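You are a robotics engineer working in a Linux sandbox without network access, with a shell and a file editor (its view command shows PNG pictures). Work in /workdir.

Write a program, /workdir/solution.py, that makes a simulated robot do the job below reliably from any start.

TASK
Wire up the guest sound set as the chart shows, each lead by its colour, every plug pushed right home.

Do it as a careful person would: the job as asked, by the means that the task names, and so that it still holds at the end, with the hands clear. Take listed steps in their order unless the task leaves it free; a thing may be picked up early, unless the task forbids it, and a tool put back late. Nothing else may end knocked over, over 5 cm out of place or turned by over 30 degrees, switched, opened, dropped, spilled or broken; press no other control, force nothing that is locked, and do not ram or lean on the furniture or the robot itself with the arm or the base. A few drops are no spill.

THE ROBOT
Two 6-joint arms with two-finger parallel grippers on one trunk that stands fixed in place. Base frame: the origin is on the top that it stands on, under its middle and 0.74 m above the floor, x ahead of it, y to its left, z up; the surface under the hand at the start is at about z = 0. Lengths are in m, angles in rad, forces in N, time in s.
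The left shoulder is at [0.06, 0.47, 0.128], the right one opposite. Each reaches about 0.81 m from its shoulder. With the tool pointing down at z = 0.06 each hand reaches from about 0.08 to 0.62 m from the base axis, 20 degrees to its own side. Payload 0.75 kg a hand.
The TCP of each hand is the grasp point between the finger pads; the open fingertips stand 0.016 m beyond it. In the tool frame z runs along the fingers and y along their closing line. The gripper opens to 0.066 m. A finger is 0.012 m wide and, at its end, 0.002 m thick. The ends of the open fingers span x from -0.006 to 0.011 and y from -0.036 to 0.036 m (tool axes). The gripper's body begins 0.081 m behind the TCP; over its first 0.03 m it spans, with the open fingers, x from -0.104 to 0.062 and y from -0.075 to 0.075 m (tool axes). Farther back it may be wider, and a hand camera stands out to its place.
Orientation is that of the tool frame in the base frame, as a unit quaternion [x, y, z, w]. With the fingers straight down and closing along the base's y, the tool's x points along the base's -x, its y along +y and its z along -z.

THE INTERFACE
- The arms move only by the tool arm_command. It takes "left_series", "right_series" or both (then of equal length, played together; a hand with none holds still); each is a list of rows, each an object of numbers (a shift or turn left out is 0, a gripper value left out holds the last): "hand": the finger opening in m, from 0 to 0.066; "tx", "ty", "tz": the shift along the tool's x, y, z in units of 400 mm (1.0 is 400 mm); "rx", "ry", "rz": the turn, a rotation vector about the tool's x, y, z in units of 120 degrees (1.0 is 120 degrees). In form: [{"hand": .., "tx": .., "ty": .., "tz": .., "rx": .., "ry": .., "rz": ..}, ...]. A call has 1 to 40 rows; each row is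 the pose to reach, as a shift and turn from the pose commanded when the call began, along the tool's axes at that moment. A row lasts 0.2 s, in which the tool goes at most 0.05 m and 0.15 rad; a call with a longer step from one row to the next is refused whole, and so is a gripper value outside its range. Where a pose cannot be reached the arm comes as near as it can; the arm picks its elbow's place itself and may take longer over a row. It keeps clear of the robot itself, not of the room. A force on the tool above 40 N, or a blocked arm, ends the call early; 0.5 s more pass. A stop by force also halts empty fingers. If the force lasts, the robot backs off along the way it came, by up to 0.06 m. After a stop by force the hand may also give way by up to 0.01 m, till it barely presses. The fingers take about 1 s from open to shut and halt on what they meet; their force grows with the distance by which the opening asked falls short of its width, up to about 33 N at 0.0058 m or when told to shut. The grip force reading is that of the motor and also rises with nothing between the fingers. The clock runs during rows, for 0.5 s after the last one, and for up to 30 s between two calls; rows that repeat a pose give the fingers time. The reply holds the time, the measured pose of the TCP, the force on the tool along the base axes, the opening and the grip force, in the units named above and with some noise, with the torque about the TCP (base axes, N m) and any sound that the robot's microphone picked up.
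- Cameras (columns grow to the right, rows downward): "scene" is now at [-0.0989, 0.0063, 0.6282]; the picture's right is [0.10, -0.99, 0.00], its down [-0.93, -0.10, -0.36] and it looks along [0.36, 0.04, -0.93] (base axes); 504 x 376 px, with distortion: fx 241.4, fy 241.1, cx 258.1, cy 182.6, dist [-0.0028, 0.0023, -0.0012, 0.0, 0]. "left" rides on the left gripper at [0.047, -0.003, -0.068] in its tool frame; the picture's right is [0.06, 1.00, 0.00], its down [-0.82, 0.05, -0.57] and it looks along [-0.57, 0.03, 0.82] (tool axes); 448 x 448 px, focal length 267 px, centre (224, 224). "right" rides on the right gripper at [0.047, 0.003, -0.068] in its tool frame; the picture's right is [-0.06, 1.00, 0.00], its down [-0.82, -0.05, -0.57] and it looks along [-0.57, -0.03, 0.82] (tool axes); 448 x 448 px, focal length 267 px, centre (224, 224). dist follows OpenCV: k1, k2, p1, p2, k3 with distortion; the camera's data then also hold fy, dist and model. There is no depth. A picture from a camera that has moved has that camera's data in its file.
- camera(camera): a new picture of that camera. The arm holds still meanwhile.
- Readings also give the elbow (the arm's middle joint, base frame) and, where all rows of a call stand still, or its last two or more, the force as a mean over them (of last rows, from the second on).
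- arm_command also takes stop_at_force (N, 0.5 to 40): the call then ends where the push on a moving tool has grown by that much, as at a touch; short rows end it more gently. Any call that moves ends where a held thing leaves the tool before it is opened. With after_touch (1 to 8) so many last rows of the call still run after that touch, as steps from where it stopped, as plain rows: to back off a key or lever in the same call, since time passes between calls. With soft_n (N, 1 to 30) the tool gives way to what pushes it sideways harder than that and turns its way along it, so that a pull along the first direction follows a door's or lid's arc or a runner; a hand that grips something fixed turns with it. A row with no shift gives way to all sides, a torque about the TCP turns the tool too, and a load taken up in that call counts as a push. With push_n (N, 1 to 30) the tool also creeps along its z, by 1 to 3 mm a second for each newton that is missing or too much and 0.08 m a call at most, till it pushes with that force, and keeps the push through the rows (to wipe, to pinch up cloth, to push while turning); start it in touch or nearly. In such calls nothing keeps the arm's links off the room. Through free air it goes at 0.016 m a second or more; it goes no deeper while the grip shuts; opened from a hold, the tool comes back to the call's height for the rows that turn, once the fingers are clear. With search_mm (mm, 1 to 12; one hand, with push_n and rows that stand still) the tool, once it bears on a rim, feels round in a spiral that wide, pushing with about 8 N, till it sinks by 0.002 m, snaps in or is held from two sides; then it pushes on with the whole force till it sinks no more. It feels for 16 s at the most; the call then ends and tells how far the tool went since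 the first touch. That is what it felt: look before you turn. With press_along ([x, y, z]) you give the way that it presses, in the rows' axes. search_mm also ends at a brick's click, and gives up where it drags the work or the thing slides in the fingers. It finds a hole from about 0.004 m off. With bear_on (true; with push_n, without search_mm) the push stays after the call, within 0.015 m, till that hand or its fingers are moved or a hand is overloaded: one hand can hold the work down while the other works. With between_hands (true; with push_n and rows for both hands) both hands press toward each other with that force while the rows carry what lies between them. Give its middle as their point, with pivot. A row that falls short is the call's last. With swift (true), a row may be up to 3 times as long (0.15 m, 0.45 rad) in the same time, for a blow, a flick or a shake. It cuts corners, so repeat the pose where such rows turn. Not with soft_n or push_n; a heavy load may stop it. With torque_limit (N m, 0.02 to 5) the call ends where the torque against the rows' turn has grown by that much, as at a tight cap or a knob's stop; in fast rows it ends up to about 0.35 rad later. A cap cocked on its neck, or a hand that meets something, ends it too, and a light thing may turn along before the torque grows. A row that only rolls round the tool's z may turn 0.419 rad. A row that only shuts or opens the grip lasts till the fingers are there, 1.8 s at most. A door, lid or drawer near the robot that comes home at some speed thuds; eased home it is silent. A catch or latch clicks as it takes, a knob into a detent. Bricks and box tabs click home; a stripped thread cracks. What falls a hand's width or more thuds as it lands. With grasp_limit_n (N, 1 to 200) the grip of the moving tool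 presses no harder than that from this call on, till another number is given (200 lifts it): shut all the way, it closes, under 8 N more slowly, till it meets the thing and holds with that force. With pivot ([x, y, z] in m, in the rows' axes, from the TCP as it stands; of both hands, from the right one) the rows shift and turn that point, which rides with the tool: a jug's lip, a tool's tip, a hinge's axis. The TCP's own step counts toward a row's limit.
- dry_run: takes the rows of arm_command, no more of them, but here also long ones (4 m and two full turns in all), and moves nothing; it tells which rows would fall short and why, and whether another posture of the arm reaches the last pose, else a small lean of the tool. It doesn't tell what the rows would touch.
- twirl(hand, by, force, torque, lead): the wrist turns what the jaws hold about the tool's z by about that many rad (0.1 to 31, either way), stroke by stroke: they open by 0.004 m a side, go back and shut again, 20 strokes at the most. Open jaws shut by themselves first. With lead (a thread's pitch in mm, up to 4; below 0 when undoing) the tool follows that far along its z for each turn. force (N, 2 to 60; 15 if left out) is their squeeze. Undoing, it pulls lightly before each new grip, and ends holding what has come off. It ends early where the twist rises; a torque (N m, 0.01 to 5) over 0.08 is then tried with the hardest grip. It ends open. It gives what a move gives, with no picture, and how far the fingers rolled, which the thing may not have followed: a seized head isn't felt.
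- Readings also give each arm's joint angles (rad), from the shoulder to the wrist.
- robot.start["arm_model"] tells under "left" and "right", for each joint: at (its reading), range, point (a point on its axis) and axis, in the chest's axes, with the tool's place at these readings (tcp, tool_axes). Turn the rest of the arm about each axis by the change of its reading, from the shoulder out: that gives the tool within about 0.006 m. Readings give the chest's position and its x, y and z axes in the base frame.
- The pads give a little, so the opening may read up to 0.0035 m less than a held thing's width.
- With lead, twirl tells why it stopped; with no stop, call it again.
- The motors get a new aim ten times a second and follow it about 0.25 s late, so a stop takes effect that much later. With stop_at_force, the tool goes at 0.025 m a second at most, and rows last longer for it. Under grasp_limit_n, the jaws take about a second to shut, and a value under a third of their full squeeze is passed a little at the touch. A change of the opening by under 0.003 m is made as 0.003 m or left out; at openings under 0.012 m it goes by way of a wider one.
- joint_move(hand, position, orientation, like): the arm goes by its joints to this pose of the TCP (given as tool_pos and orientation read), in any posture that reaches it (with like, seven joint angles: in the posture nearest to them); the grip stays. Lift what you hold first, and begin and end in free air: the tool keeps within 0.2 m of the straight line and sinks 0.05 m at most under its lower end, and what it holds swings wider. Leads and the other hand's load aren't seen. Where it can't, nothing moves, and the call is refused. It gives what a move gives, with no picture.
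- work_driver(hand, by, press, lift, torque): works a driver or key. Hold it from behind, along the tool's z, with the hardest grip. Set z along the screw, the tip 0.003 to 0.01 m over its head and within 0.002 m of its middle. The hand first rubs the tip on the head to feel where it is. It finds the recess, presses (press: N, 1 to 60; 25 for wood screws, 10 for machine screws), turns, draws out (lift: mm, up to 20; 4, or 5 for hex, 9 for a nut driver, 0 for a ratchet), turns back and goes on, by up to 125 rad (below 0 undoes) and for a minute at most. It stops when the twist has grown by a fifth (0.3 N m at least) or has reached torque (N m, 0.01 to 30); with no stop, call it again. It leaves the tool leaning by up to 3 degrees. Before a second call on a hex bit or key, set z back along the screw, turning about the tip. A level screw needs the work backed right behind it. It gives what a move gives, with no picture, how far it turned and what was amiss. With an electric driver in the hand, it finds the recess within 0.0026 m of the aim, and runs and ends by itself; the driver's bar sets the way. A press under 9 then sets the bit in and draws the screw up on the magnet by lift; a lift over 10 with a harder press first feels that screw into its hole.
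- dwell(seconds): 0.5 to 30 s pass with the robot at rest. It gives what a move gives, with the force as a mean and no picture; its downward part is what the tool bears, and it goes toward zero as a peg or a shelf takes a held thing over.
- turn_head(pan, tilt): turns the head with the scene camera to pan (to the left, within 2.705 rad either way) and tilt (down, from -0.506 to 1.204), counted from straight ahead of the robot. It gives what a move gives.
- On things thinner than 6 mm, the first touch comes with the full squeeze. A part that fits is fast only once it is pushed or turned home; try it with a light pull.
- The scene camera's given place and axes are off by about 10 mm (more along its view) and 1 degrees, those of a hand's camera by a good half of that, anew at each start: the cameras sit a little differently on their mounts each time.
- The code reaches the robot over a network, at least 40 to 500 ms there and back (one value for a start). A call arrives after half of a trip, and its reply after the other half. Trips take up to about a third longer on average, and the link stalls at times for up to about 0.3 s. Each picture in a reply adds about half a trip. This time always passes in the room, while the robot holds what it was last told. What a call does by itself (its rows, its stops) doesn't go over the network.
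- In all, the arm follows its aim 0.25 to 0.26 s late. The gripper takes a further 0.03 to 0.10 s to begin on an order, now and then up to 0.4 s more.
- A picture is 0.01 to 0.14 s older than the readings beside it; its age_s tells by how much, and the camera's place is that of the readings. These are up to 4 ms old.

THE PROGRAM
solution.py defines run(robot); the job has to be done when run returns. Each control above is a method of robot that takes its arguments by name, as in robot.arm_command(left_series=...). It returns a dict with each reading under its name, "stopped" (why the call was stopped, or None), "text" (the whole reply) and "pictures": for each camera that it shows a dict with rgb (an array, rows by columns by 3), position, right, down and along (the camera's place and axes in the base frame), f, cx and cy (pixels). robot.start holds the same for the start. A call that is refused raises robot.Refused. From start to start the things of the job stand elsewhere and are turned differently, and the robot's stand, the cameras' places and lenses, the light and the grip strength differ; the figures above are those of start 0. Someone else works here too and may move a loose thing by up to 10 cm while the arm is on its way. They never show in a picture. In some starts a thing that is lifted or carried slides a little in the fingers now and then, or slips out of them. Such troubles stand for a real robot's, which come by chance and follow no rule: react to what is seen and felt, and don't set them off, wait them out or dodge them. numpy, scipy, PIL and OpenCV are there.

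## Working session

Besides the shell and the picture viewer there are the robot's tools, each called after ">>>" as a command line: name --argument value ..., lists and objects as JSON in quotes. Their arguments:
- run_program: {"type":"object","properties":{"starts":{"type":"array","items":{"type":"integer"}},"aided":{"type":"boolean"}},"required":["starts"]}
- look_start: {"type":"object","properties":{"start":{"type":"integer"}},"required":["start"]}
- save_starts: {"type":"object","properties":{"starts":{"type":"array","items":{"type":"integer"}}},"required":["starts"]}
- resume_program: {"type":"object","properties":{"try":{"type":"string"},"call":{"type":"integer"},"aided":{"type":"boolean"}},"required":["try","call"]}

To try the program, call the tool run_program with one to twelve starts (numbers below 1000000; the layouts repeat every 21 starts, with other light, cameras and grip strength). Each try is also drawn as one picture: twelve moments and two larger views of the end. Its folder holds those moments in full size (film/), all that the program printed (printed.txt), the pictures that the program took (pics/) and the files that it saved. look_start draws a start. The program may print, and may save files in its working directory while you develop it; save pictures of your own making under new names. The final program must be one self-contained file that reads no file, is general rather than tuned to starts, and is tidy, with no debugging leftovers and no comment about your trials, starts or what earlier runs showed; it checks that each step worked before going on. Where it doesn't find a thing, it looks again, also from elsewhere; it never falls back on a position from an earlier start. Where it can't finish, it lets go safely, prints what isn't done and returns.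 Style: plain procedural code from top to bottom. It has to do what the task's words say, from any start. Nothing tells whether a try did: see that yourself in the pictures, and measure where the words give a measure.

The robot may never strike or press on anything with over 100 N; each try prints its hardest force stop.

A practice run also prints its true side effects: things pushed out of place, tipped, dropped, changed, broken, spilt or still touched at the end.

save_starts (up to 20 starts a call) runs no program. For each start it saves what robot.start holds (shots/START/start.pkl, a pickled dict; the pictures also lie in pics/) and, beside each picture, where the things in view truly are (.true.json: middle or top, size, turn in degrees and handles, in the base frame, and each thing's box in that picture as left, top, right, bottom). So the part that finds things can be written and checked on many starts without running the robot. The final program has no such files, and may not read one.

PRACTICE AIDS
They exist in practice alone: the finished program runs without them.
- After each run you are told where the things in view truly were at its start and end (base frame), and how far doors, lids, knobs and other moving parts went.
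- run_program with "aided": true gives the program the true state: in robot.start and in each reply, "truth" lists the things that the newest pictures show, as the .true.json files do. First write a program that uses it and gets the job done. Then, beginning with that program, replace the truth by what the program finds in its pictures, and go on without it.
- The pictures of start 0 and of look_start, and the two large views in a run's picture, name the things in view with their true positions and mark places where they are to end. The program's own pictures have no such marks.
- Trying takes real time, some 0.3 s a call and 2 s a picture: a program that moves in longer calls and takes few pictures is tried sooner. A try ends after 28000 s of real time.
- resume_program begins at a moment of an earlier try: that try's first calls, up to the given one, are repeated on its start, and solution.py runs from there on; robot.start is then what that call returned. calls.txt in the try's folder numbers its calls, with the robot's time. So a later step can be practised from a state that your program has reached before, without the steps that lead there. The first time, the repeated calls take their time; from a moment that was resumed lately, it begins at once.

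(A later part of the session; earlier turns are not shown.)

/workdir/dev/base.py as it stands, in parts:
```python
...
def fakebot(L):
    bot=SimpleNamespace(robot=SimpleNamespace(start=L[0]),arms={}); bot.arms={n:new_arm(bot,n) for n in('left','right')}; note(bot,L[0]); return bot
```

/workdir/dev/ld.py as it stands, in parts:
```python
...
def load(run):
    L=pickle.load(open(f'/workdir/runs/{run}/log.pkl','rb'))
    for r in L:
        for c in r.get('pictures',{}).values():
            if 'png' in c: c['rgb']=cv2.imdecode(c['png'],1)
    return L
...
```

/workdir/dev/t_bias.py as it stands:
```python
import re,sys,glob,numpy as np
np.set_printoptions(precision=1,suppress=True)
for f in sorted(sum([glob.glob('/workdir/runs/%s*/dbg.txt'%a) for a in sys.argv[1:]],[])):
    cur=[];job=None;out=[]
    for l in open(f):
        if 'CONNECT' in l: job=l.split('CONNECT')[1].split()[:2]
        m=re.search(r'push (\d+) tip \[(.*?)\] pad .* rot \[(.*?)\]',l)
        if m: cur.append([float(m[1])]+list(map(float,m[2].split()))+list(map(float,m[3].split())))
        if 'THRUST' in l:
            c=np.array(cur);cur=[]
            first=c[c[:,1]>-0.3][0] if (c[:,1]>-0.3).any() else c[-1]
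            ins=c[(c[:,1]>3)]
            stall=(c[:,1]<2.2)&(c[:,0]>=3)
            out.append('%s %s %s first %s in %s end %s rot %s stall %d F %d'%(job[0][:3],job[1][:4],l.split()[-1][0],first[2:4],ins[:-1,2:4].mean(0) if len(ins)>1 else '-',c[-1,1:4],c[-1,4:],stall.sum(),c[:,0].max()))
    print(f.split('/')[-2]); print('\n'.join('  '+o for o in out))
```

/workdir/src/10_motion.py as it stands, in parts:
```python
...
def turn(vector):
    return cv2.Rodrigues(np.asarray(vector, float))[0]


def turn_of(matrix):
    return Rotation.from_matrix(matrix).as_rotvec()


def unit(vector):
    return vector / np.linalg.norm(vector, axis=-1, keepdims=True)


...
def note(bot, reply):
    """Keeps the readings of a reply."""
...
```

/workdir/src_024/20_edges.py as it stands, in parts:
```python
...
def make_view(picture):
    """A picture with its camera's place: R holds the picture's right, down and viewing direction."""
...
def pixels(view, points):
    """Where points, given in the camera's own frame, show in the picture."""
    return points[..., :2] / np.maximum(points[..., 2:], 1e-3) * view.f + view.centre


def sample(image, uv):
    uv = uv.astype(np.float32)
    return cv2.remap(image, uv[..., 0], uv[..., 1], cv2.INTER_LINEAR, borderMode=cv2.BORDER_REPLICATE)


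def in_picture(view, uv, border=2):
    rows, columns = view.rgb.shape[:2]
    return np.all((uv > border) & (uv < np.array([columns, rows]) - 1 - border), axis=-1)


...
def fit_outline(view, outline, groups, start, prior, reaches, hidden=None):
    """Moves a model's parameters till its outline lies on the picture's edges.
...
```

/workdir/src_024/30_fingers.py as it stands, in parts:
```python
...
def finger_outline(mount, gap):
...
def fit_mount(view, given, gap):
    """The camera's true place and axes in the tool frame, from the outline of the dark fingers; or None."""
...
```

View /workdir/view/m.png

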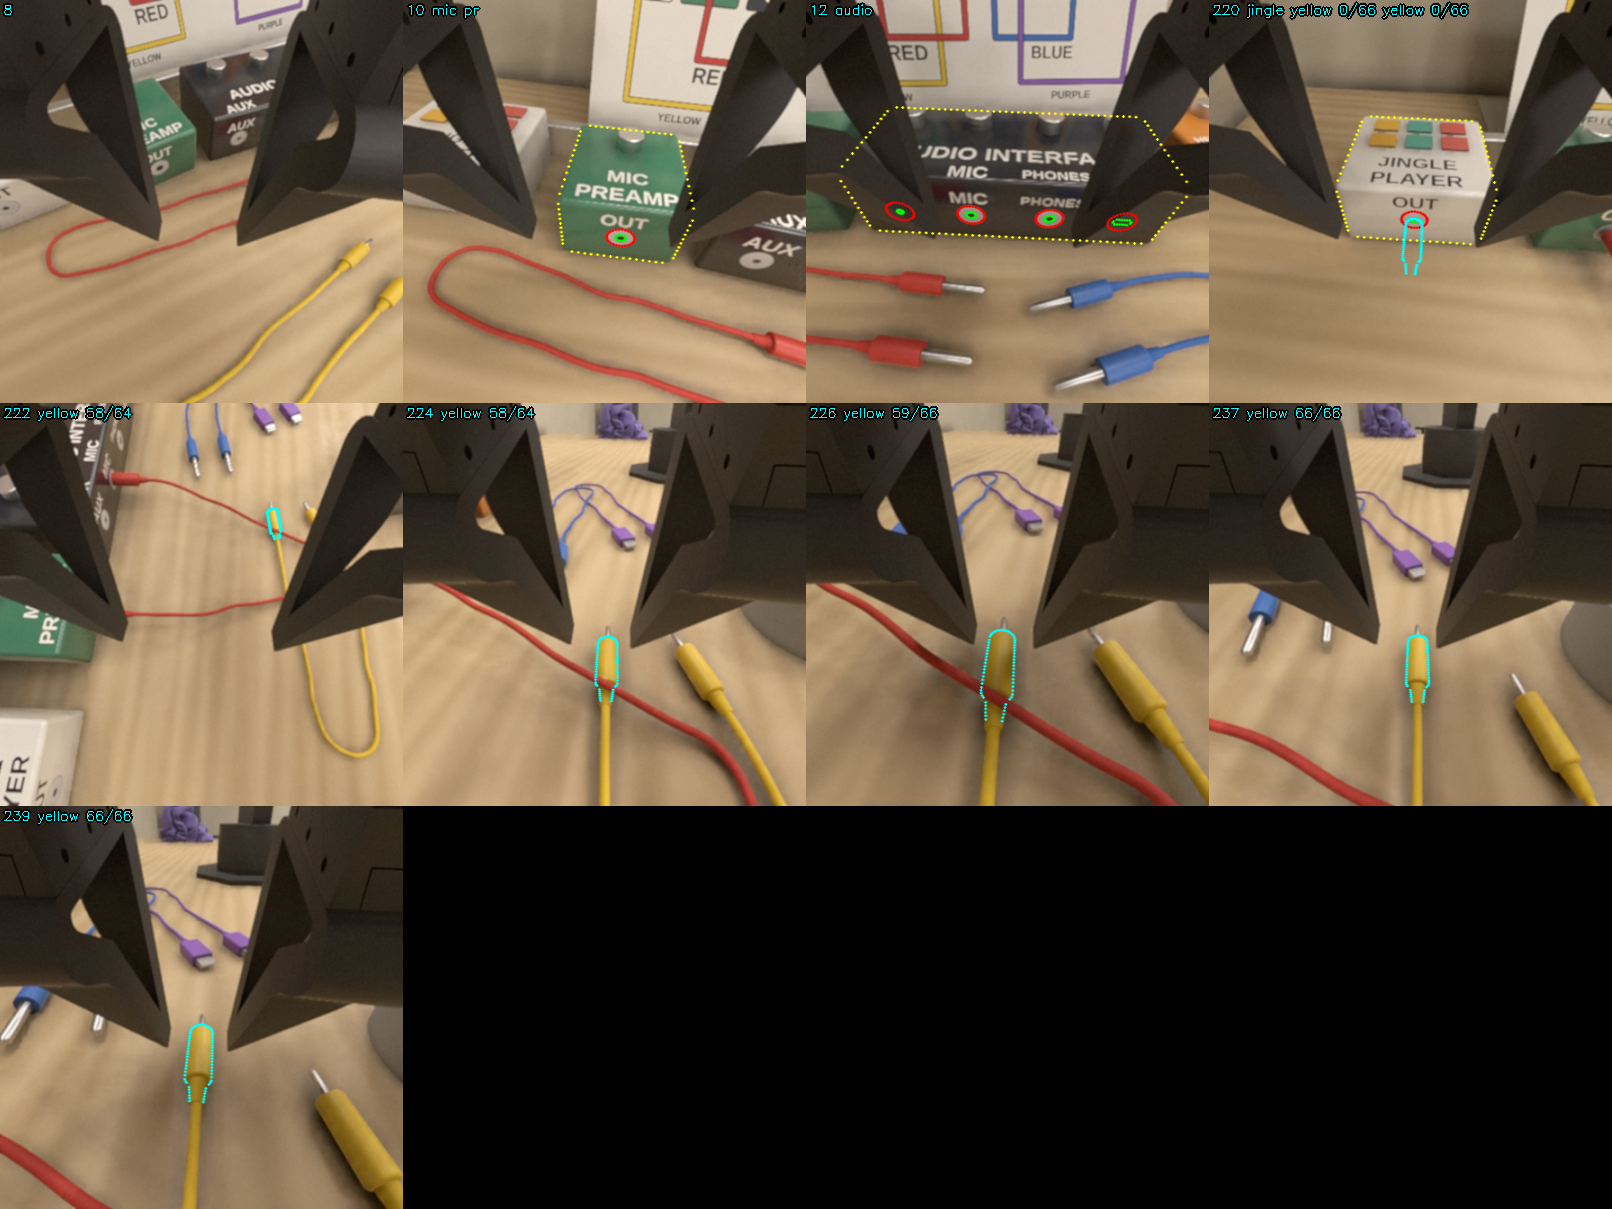

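```bash
cd /workdir; cat dev/base.py; python3 dev/show.py 026_start32 3 3 crop 140 200 310 380 105 243 116; cp view/m.png view/a.png;  grep HELD runs/026_start21/dbg.txt | head -4
```

```text
import sys,glob; sys.path.insert(0,'/workdir/dev')
from ld import *
exec(''.join(open(f).read() for f in sorted(glob.glob('/workdir/src/[0-9]*.py'))))
from scipy.optimize import least_squares
np.set_printoptions(precision=2,suppress=True,linewidth=200)
def draw(im,view,part,col=(0,255,255),sc=1):
    pts,_,valid=part
    for u in pixels(view,pts[valid]):
        if np.all(np.abs(u)<2000): cv2.circle(im,(int(round((u[0]+.5)*sc*16-8)),int(round((u[1]+.5)*sc*16-8))),12,col,-1,cv2.LINE_AA,4)
    return im
def fakebot(L):
    bot=SimpleNamespace(robot=SimpleNamespace(start=L[0]),arms={}); bot.arms={n:new_arm(bot,n) for n in('left','right')}; note(bot,L[0]); return bot
[103]   HELD st -16.7 dep 4.8 tilt 14.1 yaw -0.4 roll 0.0 gap 12.6 True
[147]   HELD st -19.3 dep 0.0 tilt 2.7 yaw -0.0 roll 0.0 gap 13.0 False
[163]   HELD st -17.2 dep 3.8 tilt 13.9 yaw 0.4 roll 0.0 gap 12.6 True
[204]   HELD st -18.0 dep 3.1 tilt 12.8 yaw -0.1 roll 0.0 gap 10.4 True
```

View /workdir/view/m.png

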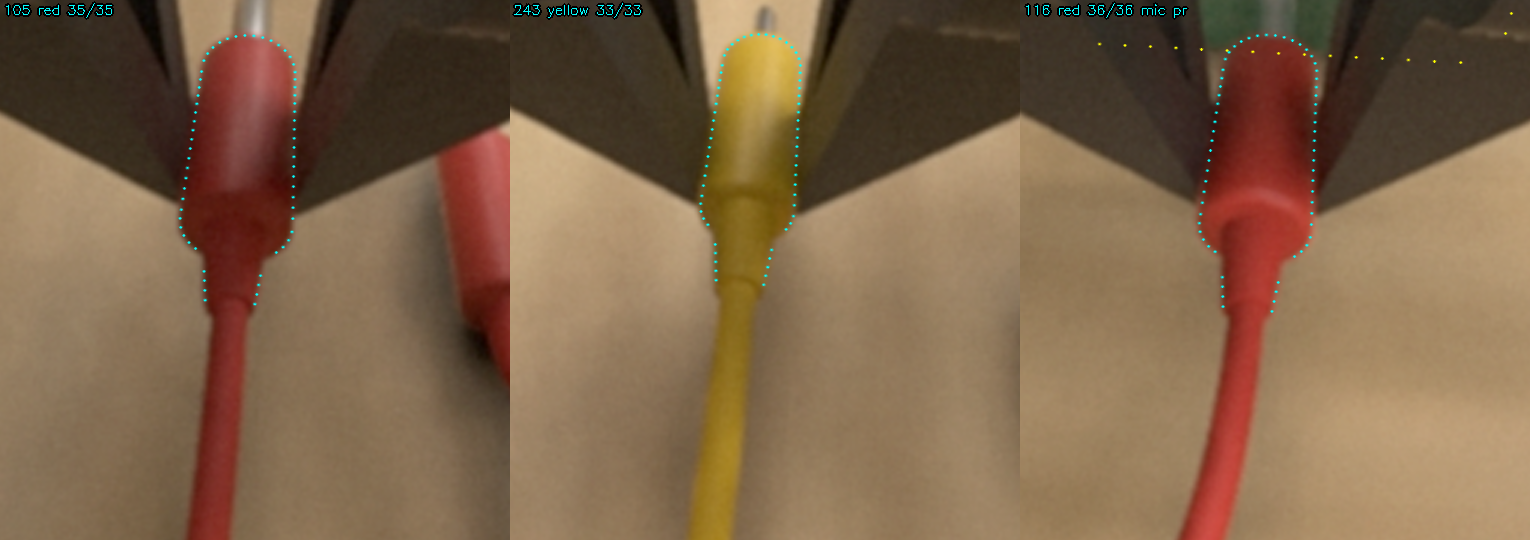

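```bash
cd /workdir; cat dev/ld.py; cat > dev/t_mount.py <<'E'
exec(open('/workdir/dev/base.py').read())
for run in sys.argv[1:]:
  L=load(run); bot=fakebot(L); out={'left':[],'right':[]}
  for r in L[1:]:
    note(bot,r)
    if r['call']=='camera' and 'scene' not in r['pictures']:
        (cam,c),=r['pictures'].items(); arm=bot.arms[cam]; v=make_view(c)
        if len(out[cam])>25 or arm.gap<0.018: continue
        given=arm.R.T@(v.p-arm.p),arm.R.T@v.R
        m=fit_mount(v,given,arm.gap)
        used=r['bot'].arms[cam].mount
        if m is not None: out[cam].append((arm.gap*1e3,*(m[0]-used[0])@given[1]*1e3,*np.degrees(turn_of(used[1].T@m[1])),*(used[0]-given[0])@given[1]*1e3))
  for cam,o in out.items():
    o=np.array(o); print(run,cam,'used-given',o[0,7:])
    for lo,hi in((17,30),(30,40),(55,62),(62,70)):
        s=o[(o[:,0]>lo)&(o[:,0]<=hi)]
        if len(s): print('   gap %.1f n %d'%(s[:,0].mean(),len(s)),np.median(s[:,1:7],0),'sd',s[:,1:4].std(0))
E
python3 dev/t_mount.py 026_start32 026_start30 026_start21 024_start6
```

```text
import pickle,cv2,numpy as np,glob
def load(run):
    L=pickle.load(open(f'/workdir/runs/{run}/log.pkl','rb'))
    for r in L:
        for c in r.get('pictures',{}).values():
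            if 'png' in c: c['rgb']=cv2.imdecode(c['png'],1)
    return L
def pics(L):
    out=[]; last={}
    for r in L:
        last={**last,**r}
        for n,c in r.get('pictures',{}).items():
            out.append(dict(c,cam=n,tag=r.get('tag',''),truth=r.get('truth'),read=last,n=r.get('n',0)))
    return out
def bgr(c): return np.ascontiguousarray(c['rgb'][...,::-1])
def sheet(ims,cols,path='/workdir/view/m.png',scale=1):
    ims=[cv2.resize(i,None,fx=scale,fy=scale,interpolation=cv2.INTER_CUBIC if scale>1 else cv2.INTER_AREA) if scale!=1 else i for i in ims]
    H=max(i.shape[0] for i in ims);W=max(i.shape[1] for i in ims)
    ims=[cv2.copyMakeBorder(i,0,H-i.shape[0],0,W-i.shape[1],0) for i in ims]
    while len(ims)%cols: ims.append(np.zeros_like(ims[0]))
    cv2.imwrite(path,np.vstack([np.hstack(ims[k:k+cols]) for k in range(0,len(ims),cols)]))
def up(im): return im[::-1,::-1].copy()
def label(im,s,y=14): cv2.putText(im,str(s),(3,y),0,0.45,(0,0,0),3); cv2.putText(im,str(s),(3,y),0,0.45,(255,255,0),1); return im
026_start32 left used-given [ -2.35  -1.15 -12.68]
   gap 26.5 n 10 [ 0.03 -0.18  0.91 -0.01 -0.04 -0.09] sd [0.18 0.07 0.21]
   gap 34.0 n 1 [0. 0. 0. 0. 0. 0.] sd [0. 0. 0.]
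   gap 59.9 n 9 [-0.13  0.47 -0.73  0.19  0.05  0.01] sd [0.1  0.15 0.16]
   gap 65.7 n 6 [ 0.65  0.11 -0.3   0.06 -0.35  0.08] sd [0.13 0.06 0.11]
026_start32 right used-given [ 1.77 -2.9   1.17]
   gap 27.8 n 4 [-0.01 -0.17  0.42 -0.09  0.    0.1 ] sd [0.05 0.06 0.2 ]
   gap 32.1 n 5 [ 0.09 -0.16  0.25 -0.08 -0.05  0.1 ] sd [0.05 0.11 0.33]
   gap 59.9 n 12 [ 0.08  0.39 -0.53  0.21  0.    0.04] sd [0.07 0.18 0.17]
   gap 65.7 n 5 [-0.67  0.02 -0.39 -0.01  0.41 -0.02] sd [0.27 0.09 0.17]
026_start30 left used-given [-1.74 -3.07 -2.12]
   gap 27.0 n 7 [-0.03 -0.12  0.25 -0.06  0.01 -0.08] sd [0.14 0.03 0.07]
   gap 34.0 n 1 [0. 0. 0. 0. 0. 0.] sd [0. 0. 0.]
   gap 60.0 n 13 [-0.22  0.14 -0.19  0.12  0.09  0.02] sd [0.11 0.12 0.17]
   gap 65.8 n 5 [ 0.54 -0.02  0.16  0.07 -0.31  0.07] sd [0.27 0.03 0.08]
026_start30 right used-given [-1.88 -2.09 -2.59]
   gap 27.7 n 4 [-0.16 -0.06  0.18 -0.05  0.08 -0.02] sd [0.08 0.06 0.11]
   gap 32.1 n 6 [ 0.01 -0.07  0.28 -0.03 -0.01  0.02] sd [0.05 0.06 0.15]
   gap 59.8 n 11 [ 0.12  0.25 -0.24  0.17 -0.04 -0.07] sd [0.09 0.07 0.16]
   gap 65.7 n 5 [-0.28  0.09  0.12  0.12  0.17 -0.08] sd [0.04 0.04 0.06]
026_start21 left used-given [-3.35 -0.95  8.05]
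   gap 26.1 n 8 [ 0.    0.02 -0.02  0.07 -0.03 -0.07] sd [0.16 0.1  0.21]
   gap 33.9 n 1 [0. 0. 0. 0. 0. 0.] sd [0. 0. 0.]
   gap 59.8 n 13 [-0.21  0.5  -0.21  0.41  0.07  0.02] sd [0.18 0.1  0.09]
   gap 65.8 n 4 [ 0.41  0.22 -0.2   0.22 -0.29  0.04] sd [0.02 0.05 0.08]
026_start21 right used-given [-3.46  0.48  0.56]
   gap 26.1 n 5 [-0.18  0.06 -0.16 -0.03  0.09 -0.06] sd [0.13 0.08 0.22]
   gap 32.2 n 5 [-0.13  0.1  -0.35 -0.    0.07  0.  ] sd [0.13 0.06 0.26]
   gap 59.8 n 11 [ 0.09  0.35 -0.59  0.2  -0.04  0.  ] sd [0.15 0.06 0.12]
   gap 65.7 n 5 [-0.29  0.29 -0.69  0.13  0.14 -0.02] sd [0.02 0.02 0.13]
024_start6 left used-given [-3.53 -8.09 -0.88]
   gap 25.7 n 10 [-0.11  0.05  0.54  0.09  0.05 -0.07] sd [0.12 0.1  0.32]
   gap 34.0 n 1 [0. 0. 0. 0. 0. 0.] sd [0. 0. 0.]
   gap 59.9 n 9 [-0.62  0.2  -0.14  0.17  0.33  0.03] sd [0.25 0.16 0.2 ]
   gap 65.8 n 6 [ 0.29  0.08 -0.07  0.15 -0.2   0.14] sd [0.08 0.04 0.1 ]
024_start6 right used-given [-1.93 -4.75  9.19]
   gap 26.6 n 6 [-0.07  0.04 -0.31 -0.05  0.04  0.07] sd [0.18 0.05 0.07]
   gap 32.7 n 3 [-0.02  0.06 -0.24 -0.    0.01  0.02] sd [0.04 0.03 0.12]
   gap 60.1 n 12 [-0.16  0.36  0.05  0.35  0.16 -0.06] sd [0.78 0.62 1.84]
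   gap 65.9 n 5 [-0.52  0.29  0.17  0.29  0.37 -0.1 ] sd [0.03 0.02 0.1 ]
```

```bash
cd /workdir; cat > dev/t_mount2.py <<'E'
exec(open('/workdir/dev/base.py').read())
import os
from multiprocessing import Pool
def fm(view,start,gap,power):
    L=view.smooth.mean(2); dark=-(L/100)**power*10/power/2
    mount_of = lambda x: (start[0] + x[3:], start[1] @ turn(x[:3]))
    x, _, support = fit_outline(view, lambda x: [finger_outline(mount_of(x), gap)], [(dark, True, 0.4, 0.6)],np.zeros(6),lambda x: x / np.repeat([0.007, 0.01], 3), (3, 2, 2))
    m=mount_of(x); pts,nr,_=finger_outline(m,gap); uv=pixels(view,pts); n=unit(pixels(view,pts+1e-4*nr)-uv); st=np.arange(-5,5.01,.25)
    prof=sample(view.rgb.mean(2),uv[:,None]+st[:,None]*n[:,None])[in_picture(view,uv,8)]
    good=prof[:,-4:].mean(1)-prof[:,:4].mean(1)>50; p=prof[good]; p=((p-p[:,:4].mean(1)[:,None])/(p[:,-4:].mean(1)-p[:,:4].mean(1))[:,None]); p=np.median(p,0)
    return m,(np.interp(.84,np.maximum.accumulate(p),st)-np.interp(.16,np.maximum.accumulate(p),st))/2
def one(run):
  L=load(run); bot=fakebot(L); out={'left':[],'right':[]}; txt=[]
  for r in L[1:]:
    note(bot,r)
    if r['call']=='camera' and 'scene' not in r['pictures']:
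        (cam,c),=r['pictures'].items(); arm=bot.arms[cam]; v=make_view(c)
        if len(out[cam])>22 or arm.gap<0.018: continue
        used=r['bot'].arms[cam].mount; row=[arm.gap*1e3]
        for pw in(.5,1,1.6):
            m,s=fm(v,used,arm.gap,pw); row.append(((m[0]-used[0])@used[1]*1e3)[2])
        out[cam].append(row+[s])
  for cam,o in out.items():
    o=np.array(o)
    if len(o)<10: continue
    a=o[(o[:,0]<33)]; b=o[o[:,0]>55]
    if len(a) and len(b): txt.append((np.median(o[:,4]),run[4:],cam[0],np.median(a[:,1:4],0),np.median(b[:,1:4],0)))
  return txt
runs=[os.path.basename(f) for f in glob.glob('/workdir/runs/024*')+glob.glob('/workdir/runs/026*')]
with Pool(4) as P: T=sum(P.map(one,runs),[])
for t in sorted(T,key=lambda t:t[0]): print('%.2f'%t[0],t[1],t[2],'narrow',t[3],'wide',t[4],'diff',t[3]-t[4])
E
nproc; time python3 dev/t_mount2.py
```

```text
2
0.33 start28 r narrow [-0.16 -0.44 -0.77] wide [ 0.1  -0.04 -0.21] diff [-0.26 -0.4  -0.57]
0.36 start1 l narrow [ 0.03 -0.19 -0.44] wide [ 0.04 -0.06 -0.15] diff [-0.01 -0.13 -0.29]
0.37 start5 l narrow [-0.3  -0.61 -0.91] wide [ 0.14  0.02 -0.1 ] diff [-0.44 -0.63 -0.81]
0.37 start35 r narrow [ 0.22 -0.12 -0.45] wide [0.44 0.31 0.13] diff [-0.22 -0.43 -0.58]
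0.38 start37 l narrow [-0.65 -0.99 -1.25] wide [-0.13 -0.23 -0.3 ] diff [-0.51 -0.76 -0.95]
0.40 start10 l narrow [-0.   -0.35 -0.72] wide [-0.19 -0.33 -0.49] diff [ 0.18 -0.02 -0.23]
0.41 start10 r narrow [-0.14 -0.48 -0.83] wide [ 0.08 -0.06 -0.18] diff [-0.22 -0.42 -0.65]
0.41 start34 r narrow [ 0.56  0.19 -0.18] wide [ 0.22  0.02 -0.11] diff [ 0.34  0.17 -0.07]
0.42 start24 l narrow [ 0.11 -0.19 -0.42] wide [0.59 0.47 0.37] diff [-0.48 -0.66 -0.8 ]
0.42 start39 l narrow [ 0.6   0.2  -0.35] wide [0.55 0.39 0.28] diff [ 0.04 -0.19 -0.62]
0.45 start35 l narrow [0.89 0.5  0.15] wide [0.47 0.34 0.25] diff [ 0.42  0.16 -0.1 ]
0.46 start38 r narrow [ 0.09 -0.45 -0.91] wide [ 0.21  0.04 -0.15] diff [-0.12 -0.49 -0.76]
0.47 start4 l narrow [ 0.59  0.17 -0.2 ] wide [ 0.12  0.01 -0.09] diff [ 0.47  0.16 -0.11]
0.49 start38 l narrow [-0.11 -0.55 -1.  ] wide [ 0.26  0.13 -0.  ] diff [-0.37 -0.68 -1.  ]
0.50 start28 l narrow [ 0.35 -0.   -0.3 ] wide [ 0.04 -0.13 -0.25] diff [ 0.31  0.13 -0.06]
0.51 start29 r narrow [-0.32 -0.82 -1.3 ] wide [-0.07 -0.3  -0.51] diff [-0.25 -0.52 -0.79]
0.52 start6 r narrow [-0.27 -0.65 -0.94] wide [ 0.17  0.03 -0.09] diff [-0.44 -0.68 -0.85]
0.53 start30 r narrow [ 0.24 -0.14 -0.49] wide [-0.07 -0.3  -0.48] diff [ 0.31  0.16 -0.01]
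0.55 start30 l narrow [ 0.3  -0.19 -0.55] wide [-0.18 -0.32 -0.43] diff [ 0.48  0.13 -0.12]
0.55 start4 r narrow [ 0.29 -0.11 -0.43] wide [ 0.28  0.06 -0.11] diff [ 0.   -0.17 -0.31]
0.57 start24 r narrow [ 0.01 -0.52 -0.92] wide [ 0.38  0.11 -0.1 ] diff [-0.37 -0.62 -0.83]
0.58 start1 r narrow [-0.21 -0.71 -1.29] wide [-0.13 -0.4  -0.68] diff [-0.08 -0.31 -0.61]
0.66 start2 l narrow [-0.17 -0.99 -1.71] wide [-0.35 -0.6  -0.89] diff [ 0.18 -0.39 -0.82]
0.68 start5 r narrow [ 0.1  -0.62 -1.26] wide [-0.27 -0.59 -0.96] diff [ 0.36 -0.02 -0.3 ]
0.69 start21 l narrow [ 0.06 -0.39 -0.86] wide [-0.21 -0.36 -0.53] diff [ 0.27 -0.03 -0.33]
0.70 start37 r narrow [-0.47 -1.03 -1.48] wide [-0.53 -0.78 -0.99] diff [ 0.06 -0.25 -0.5 ]
0.70 start40 l narrow [ 0.81  0.18 -0.31] wide [ 0.28  0.08 -0.1 ] diff [ 0.53  0.1  -0.21]
0.71 start39 r narrow [ 0.09 -0.38 -0.85] wide [ 0.22 -0.07 -0.25] diff [-0.13 -0.31 -0.6 ]
0.72 start6 l narrow [ 0.52 -0.22 -0.96] wide [-0.   -0.23 -0.5 ] diff [ 0.52  0.01 -0.46]
0.73 start34 l narrow [-0.25 -0.95 -1.53] wide [-0.2  -0.38 -0.62] diff [-0.05 -0.57 -0.91]
0.75 start29 l narrow [-0.29 -0.93 -1.5 ] wide [-0.45 -0.65 -0.84] diff [ 0.16 -0.28 -0.65]
0.81 start21 r narrow [-0.19 -0.82 -1.41] wide [-0.61 -0.88 -1.18] diff [ 0.42  0.06 -0.23]
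0.95 start32 r narrow [ 0.31 -0.33 -1.01] wide [-0.42 -0.77 -1.07] diff [0.74 0.44 0.05]
0.97 start32 l narrow [ 0.87 -0.2  -1.25] wide [-0.61 -0.94 -1.32] diff [1.49 0.75 0.07]
1.00 start2 r narrow [ 0.5 -0.2 -0.8] wide [-0.27 -0.52 -0.77] diff [ 0.77  0.32 -0.03]
real	0m30.497s
user	0m55.452s
sys	0m1.677s
```

```bash
cd /workdir; python3 dev/t_bias.py 026_start32 026_start30 026_start21| cut -c1-120; awk -F'[][]' '$2>=112 && $2<=160' runs/026_start32/dbg.txt | cut -c1-125
```

```text
026_start21
  red mic T first [-0.4  1.2] in [-0.7  0.1] end [31.2 -0.8  0.1] rot [ 0.2 -0.  -0.7] stall 0 F 15
  red audi T first [ 0.5 -0.6] in [-0.4 -0.4] end [31.3  0.  -0.4] rot [ 0.3 -0.4 -0.2] stall 0 F 15
  yel jing T first [ 0.1 -0.6] in [ 0.1 -1.8] end [16.8  0.1 -1.3] rot [-0.  -0.7 -0.1] stall 0 F 13
  yel audi T first [ 0.6 -0.6] in [-0.1 -0.4] end [14.7  0.4 -1. ] rot [ 0.2 -0.3 -1.4] stall 0 F 15
  blu head T first [-1.3 -0.5] in [-0.5 -0. ] end [31.1 -1.  -0.6] rot [-0.7 -0.9  0.6] stall 0 F 14
  blu audi T first [-0.6  0.7] in [0.3 0.6] end [31.7  0.  -0.4] rot [-0.8 -1.1 -0.2] stall 0 F 17
  pur fiel T first [-0.1 -1. ] in [-0.4 -0.9] end [ 9.2 -0.7 -1.3] rot [-0.  -0.3  0.9] stall 0 F 13
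  pur audi T first [ 0.7 -0.3] in [-0.1 -0.6] end [10.2 -0.6 -0.8] rot [-1.3 -0.4  0.3] stall 0 F 16
026_start30
  red mic T first [ 1.  -0.6] in [ 0.4 -0.3] end [30.9  0.2  0.2] rot [-0.5 -1.2 -1.2] stall 0 F 16
  red audi T first [1.6 0.8] in [0.4 1.1] end [30.3  0.6  1.5] rot [ 0.2 -1.5 -0.8] stall 0 F 19
  yel jing F first [0.5 0.4] in [ 6.1 -1.7] end [21.  13.5 -1.9] rot [ 1.3 -0.1 -0.2] stall 0 F 20
  yel jing F first [11.4 -1.8] in [11.4 -1.9] end [21.  12.4 -1.8] rot [ 1.4  0.3 -0.3] stall 0 F 17
  yel jing F first [11.  -2.7] in [11.2 -2.7] end [20.7 11.9 -2.4] rot [ 1.5  0.3 -0.4] stall 0 F 17
  yel jing T first [-1.2 -3.9] in [ 0.3 -3.3] end [19.2  1.9  0.2] rot [16.2 -0.8 -0.3] stall 0 F 26
  yel audi T first [-0.1 -0.4] in [ 0.2 -0.8] end [15.  -0.3 -0.3] rot [ 0.3 -0.2 -0.6] stall 0 F 15
  blu head T first [-1.1 -0.1] in [0.2 0.4] end [32.1  0.9  0.3] rot [-0.1 -0.5  1. ] stall 0 F 16
  blu audi T first [-0.3  0.4] in [0.7 0.5] end [30.8  0.2  0.7] rot [ 0.1 -1.4  0.3] stall 0 F 16
  pur fiel T first [ 0.5 -0.7] in [ 0.8 -0.1] end [ 9.9  0.7 -0.4] rot [ 0.2 -0.2  0.3] stall 0 F 10
  pur audi T first [-2.2  0.1] in [0. 0.] end [ 9.1  0.2 -0.1] rot [ 0.2 -0.6  0.5] stall 0 F 16
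026_start32
  red mic F first [-0.4 -1.2] in [-1.2 -0.9] end [39.4 -1.3  1.3] rot [-0.4 -1.3 -0.5] stall 0 F 23
  red mic F first [-0.7  0.4] in [-1.4  0.3] end [29.9 -0.6 -0. ] rot [-0.4  0.1  0.3] stall 0 F 24
  red mic F first [-0.8  0.1] in [-1.6  0.3] end [29.5 -0.7 -0.3] rot [-0.4 -0.   0.2] stall 0 F 24
  red audi T first [-2.   0.9] in [-1.5 -0.1] end [32.  -0.3 -0.9] rot [ 0.3 -0.7 -0.8] stall 0 F 17
  blu head T first [0.6 0.7] in [ 1.2 -0.2] end [35.   2.2  0.3] rot [ 0.  -1.2  0.8] stall 0 F 22
  blu audi T first [-0.4  1.5] in [0.7 1. ] end [30.9 -0.   0.8] rot [ 0.2 -1.4  0.4] stall 0 F 16
  pur fiel T first [-0.8 -0.9] in [-0.3 -0.8] end [10.1 -0.4 -0.8] rot [ 0.2 -0.3  0.3] stall 0 F 12
  pur audi T first [-0.2 -0.4] in [ 0.4 -0.1] end [10.1  0.1  0.1] rot [-0.5 -0.   0.3] stall 0 F 16
  red mic T first [-1.9  0.6] in [-2.4  0.6] end [29.9 -2.6  1.6] rot [-0.1 -0.1 -0.7] stall 0 F 18
[112]   watch tip [-7.4  0.6  0. ] [ 0.2 -0.2 -0.4] st -19.4 dep 2.0 tilt 10.9 yaw 0.1 roll 0.0 gap 12.5 (35, 35) ((8, 12), (
[114]   watch tip [-3.6  0.2  1.3] [ 0.2 -0.8 -0.5] st -19.6 dep 1.7 tilt 10.3 yaw 0.1 roll 0.1 gap 12.5 (35, 35) ((7, 11), (
[116]   watch tip [-2.4 -0.4  0.6] [ 0.1  0.  -0. ] st -19.7 dep 1.7 tilt 10.1 yaw 0.1 roll 0.1 gap 12.5 (36, 36) ((7, 11), (
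[117]     push 0 tip [-0.6 -0.4 -1.4] pad [-0.3 -1.3] rot [ 0.3  0.1 -0. ] F [-2.9  4.3  0.6]
[118]     push 1 tip [ 4.2 -0.4 -1.2] pad [-0.4 -1.3] rot [-0.2 -0.2 -0. ] F [-2.  1.  0.]
[119]     push 0 tip [ 5.9  0.1 -1. ] pad [ 0.1 -1.2] rot [-0.2 -0.2 -0.1] F [-3.9  3.2  1.5]
[120]     push 1 tip [ 6.4 -0.2 -0.8] pad [-0.2 -0.8] rot [-0.2  0.  -0.1] F [-7.7  5.4  2.7]
[121]     push 3 tip [11.4  0.2 -0.2] pad [ 0.3 -0.6] rot [-0.1 -0.4 -0. ] F [-4.9  3.1 -1.4]
[122]     push 0 tip [12.5 -0.3 -0.4] pad [-0.4 -0.4] rot [-0.2 -0.   0.1] F [-6.4  4.8  2.8]
[123]     push 2 tip [12.6 -0.5 -1.5] pad [-0.4 -1.2] rot [-0.1  0.4 -0. ] F [-6.6  4.7  1.8]
[124]     push 5 tip [12.6 -1.  -1. ] pad [-0.9 -0.7] rot [-0.1  0.4 -0.1] F [-13.1   5.7   0.9]
[125]     push 8 tip [12.8 -0.5 -1.7] pad [-0.6 -1.4] rot [0.1 0.4 0.1] F [-13.2   1.9   1. ]
[126]     push 11 tip [13.3 -0.8 -1.5] pad [-0.8 -1.3] rot [0.  0.2 0. ] F [-15.9   2.7   0.3]
[127]     push 13 tip [13.3 -1.1 -1.5] pad [-0.8 -1.3] rot [ 0.1  0.2 -0.3] F [-18.7   0.6  -0.8]
[128]     push 16 tip [13.7 -1.3 -1.3] pad [-1.  -1.2] rot [ 0.   0.1 -0.3] F [-21.9   0.9   1.2]
[129]     push 19 tip [14.4 -1.6 -1.1] pad [-1.2 -1.1] rot [ 0.  -0.1 -0.5] F [-23.9   1.5   0.4]
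[130]     push 21 tip [14.9 -1.6 -1.7] pad [-0.8 -1.8] rot [ 0.2 -0.1 -0.9] F [-26.9   3.5  -0.1]
[131]     push 23 tip [19.1 -2.  -0.1] pad [-1.2 -0.9] rot [-0.1 -0.9 -1. ] F [-25.5   2.7  -2.6]
[132]     push 21 tip [24.3 -2.1  0.4] pad [-1.1 -0.7] rot [-0.2 -1.2 -1.2] F [-25.4   2.8  -2.8]
[133]     push 18 tip [27.9 -1.5 -1. ] pad [-0.5 -1.7] rot [-0.2 -0.8 -1.2] F [-22.7   4.2  -2.2]
[134]     push 17 tip [29.7 -2.4 -1.3] pad [-1.6 -1.9] rot [-0.  -0.8 -1. ] F [-22.    4.8  -3.3]
[135]     push 17 tip [31.  -2.  -1.1] pad [-1.3 -1.8] rot [ 0.2 -0.8 -0.9] F [-25.2   4.5  -2.8]
[136]     push 19 tip [31.3 -2.6 -1.2] pad [-1.7 -1.7] rot [ 0.1 -0.6 -1.1] F [-25.9   5.6  -4. ]
[137]     push 22 tip [39.1 -2.2  1.2] pad [-1.6  0.2] rot [-0.3 -1.3 -0.7] F [-26.    1.5  -2.6]
[138]     push 15 tip [39.4 -1.3  1.3] pad [-0.9  0.2] rot [-0.4 -1.3 -0.5] F [ 0.1  0.  -1.2]
[138]   THRUST False
[140]     push 0 tip [30.2 -0.7  0.4] pad [-0.9  0.2] rot [-0.4 -0.3  0.2] F [-7.2  5.7  3.8]
[141]     push 3 tip [29.6 -0.8 -0.1] pad [-0.9  0. ] rot [-0.4  0.2  0.2] F [-15.    6.6   5. ]
[142]     push 6 tip [30.  -1.4  0.4] pad [-1.6  0.5] rot [-0.5  0.1  0.3] F [-17.5   5.9   6.5]
[143]     push 9 tip [29.7 -1.  -0.1] pad [-1.2  0.1] rot [-0.4  0.2  0.3] F [-22.3   8.8   7.1]
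[144]     push 12 tip [29.8 -0.9 -0. ] pad [-1.1  0.2] rot [-0.4  0.2  0.2] F [-24.    8.4   3.2]
[145]     push 15 tip [29.7 -2.1  0.6] pad [-2.2  0.7] rot [-0.5  0.1  0.1] F [-25.4   2.8   6.1]
[146]     push 18 tip [29.7 -2.1  0.6] pad [-2.2  0.7] rot [-0.5  0.1  0.1] F [-30.2   4.7   5.2]
[147]     push 21 tip [29.7 -2.   0.6] pad [-2.2  0.7] rot [-0.5  0.1  0.2] F [-34.2   5.5   4.3]
[148]     push 24 tip [29.9 -0.6 -0. ] pad [-0.8  0.1] rot [-0.4  0.1  0.3] F [-1.1  1.1  3. ]
[148]   THRUST False
[150]     push 0 tip [29.6 -0.8  0.1] pad [-0.9  0.1] rot [-0.5 -0.   0.1] F [-7.6  3.4  5. ]
[151]     push 3 tip [29.9 -1.5  0.6] pad [-1.6  0.6] rot [-0.6 -0.1  0.1] F [-10.3   4.3   3.2]
[152]     push 6 tip [29.9 -1.4  0.2] pad [-1.5  0.2] rot [-0.5 -0.   0.1] F [-13.    2.2   2.8]
[153]     push 9 tip [29.9 -1.4  0.2] pad [-1.5  0.2] rot [-0.5 -0.   0.1] F [-15.8   3.2   4.1]
[154]     push 12 tip [29.9 -1.4  0.2] pad [-1.5  0.2] rot [-0.5 -0.   0.1] F [-21.5   5.6   3.3]
[155]     push 15 tip [29.3 -2.   0.2] pad [-2.   0.2] rot [-0.5 -0.   0. ] F [-26.    7.9   3.5]
[156]     push 19 tip [29.3 -2.   0.2] pad [-2.   0.2] rot [-0.5 -0.   0. ] F [-28.7   3.    3.6]
[157]     push 22 tip [29.8 -2.6  0.8] pad [-2.6  0.7] rot [-0.6 -0.1  0. ] F [-33.2   4.6   5.3]
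[158]     push 24 tip [29.5 -0.7 -0.3] pad [-0.9 -0.3] rot [-0.4 -0.   0.2] F [-3.6  2.3  1.3]
[158]   THRUST False
```

```bash
cd /workdir; grep -v "push\|watch\|find" runs/026_start37/dbg.txt | awk -F'[][]' '$2>=340 && $2<=505' | grep -v "grasp firm st -19 gap 32 tilt 15 lean 0 floor 0.7 turn 0 cords 0\|settled\|HELD\|lying" | cut -c1-120; python3 dev/show.py 026_start37 5 0.75 344 346 348 356-363 399 401 416 418 431 433 448 450 468 470 486 488 500-505
```

```text
[340] see_box audio interface True ((49, 61), (37, 37), (4, 4)) 1.0 [325.    9.8   0.3]
[340] INSPECT blue audio interface True out -0.2 (66, 66) [(array([326., -20.,  30.]), -90.0, 90)] [(array([381.,   9., 
[340] CONNECT purple field recorder
[342] see_box field recorder True ((66, 69), (28, 28), (16, 16)) 0.9 [ 327.5 -328.5    1. ]
[342] INSPECT purple field recorder False out 4.5 (0, 62) [] [(array([ 381., -328.,   31.]), -90.0, 0)]
[344] SEEK purple field recorder [ 281.9 -159.4    3.7] h65 p-1
[344]   grasp MOVE st -38 gap 20 tilt 15 lean 0 floor 0.7 turn 0 cords 0
[346]   grasp MOVE st -38 gap 20 tilt 15 lean 0 floor 0.7 turn 0 cords 438
[352]   closed st -37.1 dep 3.1 tilt 14.7 yaw -0.0 roll 0.0 gap 11.9
[354] STOP stopped in row 3 (right hand): the held thing left the tool; the commanded pose is now the measured one
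[354] TROUBLE in travel the right arm was stopped on its way
[354] RECOVER the right arm was stopped on its way
[356] CONNECT purple field recorder
[358] see_box field recorder True ((59, 65), (28, 28), (16, 16)) 0.3 [ 327.5 -328.6    1. ]
[358] INSPECT purple field recorder False out 4.5 (0, 62) [] [(array([ 381., -328.,   31.]), -90.0, 0)]
[360] SEEK purple field recorder [ 284.9 -169.2    4.5] h50 p-1
[360]   grasp firm st -23 gap 32 tilt 15 lean 0 floor 0.7 turn 0 cords 0
[362]   grasp firm st -23 gap 32 tilt 15 lean 0 floor 0.7 turn 0 cords 701
[367]   closed st -19.5 dep 1.7 tilt 15.4 yaw 0.0 roll 0.0 gap 18.3
[387] HEARD snap
[388]   THRUST True
[392] see_box field recorder True ((60, 61), (3, 3), (0, 0)) 1.3 [ 327.5 -328.6    1.1]
[392] INSPECT purple field recorder True out 0.4 (62, 62) [(array([ 316., -329.,   30.]), -89.0, 90)] [(array([ 381., -3
[392] CONNECT purple audio interface
[394] see_box audio interface True ((56, 65), (38, 38), (16, 16)) 1.3 [324.7   9.6   0.4]
[394] INSPECT purple audio interface False out 4.5 (0, 62) [] [(array([381.,   9.,  39.]), -90.0, 0)]
[399] SEEK purple audio interface [ 256.1 -290.5    3.8] h-41 p-2
[401]   grasp MOVE st -19 gap 32 tilt 15 lean 0 floor 0.7 turn 0 cords 474
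[405]   closed st -18.5 dep 3.1 tilt 16.7 yaw -0.0 roll 0.0 gap 17.4
[410] PUT DOWN [ 252.8 -213.5    7.3]
[416] SEEK purple audio interface [ 255.7 -215.7    3.1] h-8 p-0
[418]   grasp MOVE st -54 gap 20 tilt 15 lean 0 floor 0.7 turn 0 cords 455
[422]   closed st -52.9 dep 3.6 tilt 18.7 yaw 0.0 roll 0.0 gap 5.5
[427] PUT DOWN [ 192.3 -235.5    7. ]
[430] SEEK purple audio interface [ 207.7 -235.8    4.3] h-32 p-1
[433]   grasp MOVE st -19 gap 32 tilt 3 lean 0 floor 6.0 turn 0 cords 543
[437]   closed st -19.6 dep -0.2 tilt 9.1 yaw -0.0 roll 0.0 gap 19.4
[442] PUT DOWN [ 193.7 -261.4    7.2]
[448] SEEK purple audio interface [ 216.8 -242.2    1.8] h-20 p-4
[450]   grasp MOVE st -19 gap 32 tilt 15 lean 0 floor 0.7 turn 0 cords 553
[454]   closed st -17.4 dep 2.6 tilt 26.2 yaw -0.0 roll 0.0 gap 17.4
[459] PUT DOWN [ 194.2 -181.7    5.1]
[459] TROUBLE in connect the purple plug cannot be taken squarely
[459] RECOVER the purple plug cannot be taken squarely
[461] CONNECT purple audio interface
[463] see_box audio interface True ((58, 66), (42, 42), (16, 16)) 0.6 [324.6   9.5   0.4]
[463] INSPECT purple audio interface False out 4.5 (0, 62) [] [(array([381.,   9.,  39.]), -90.0, 0)]
[468] SEEK purple audio interface [ 199.9 -189.4    5.6] h-8 p-1
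[470]   grasp MOVE st -19 gap 32 tilt 15 lean 0 floor 0.7 turn 0 cords 640
[475]   closed st -17.5 dep 3.0 tilt 24.0 yaw -0.0 roll 0.0 gap 17.4
[480] PUT DOWN [ 135.1 -207.6    7.7]
[486] SEEK purple audio interface [ 150.2 -211.8    3.4] h-16 p-2
[488]   grasp MOVE st -19 gap 32 tilt 3 lean 0 floor 6.0 turn 0 cords 623
[493]   closed st -18.9 dep -0.5 tilt 13.9 yaw 0.0 roll 0.0 gap 17.4
[498] PUT DOWN [ 120.3 -238.8    6.8]
[501] SEEK purple audio interface [ 139.4 -253.7    4.7] h-26 p2
[504]   grasp firm st -19 gap 32 tilt 15 lean 0 floor 0.7 turn 0 cords 139
```

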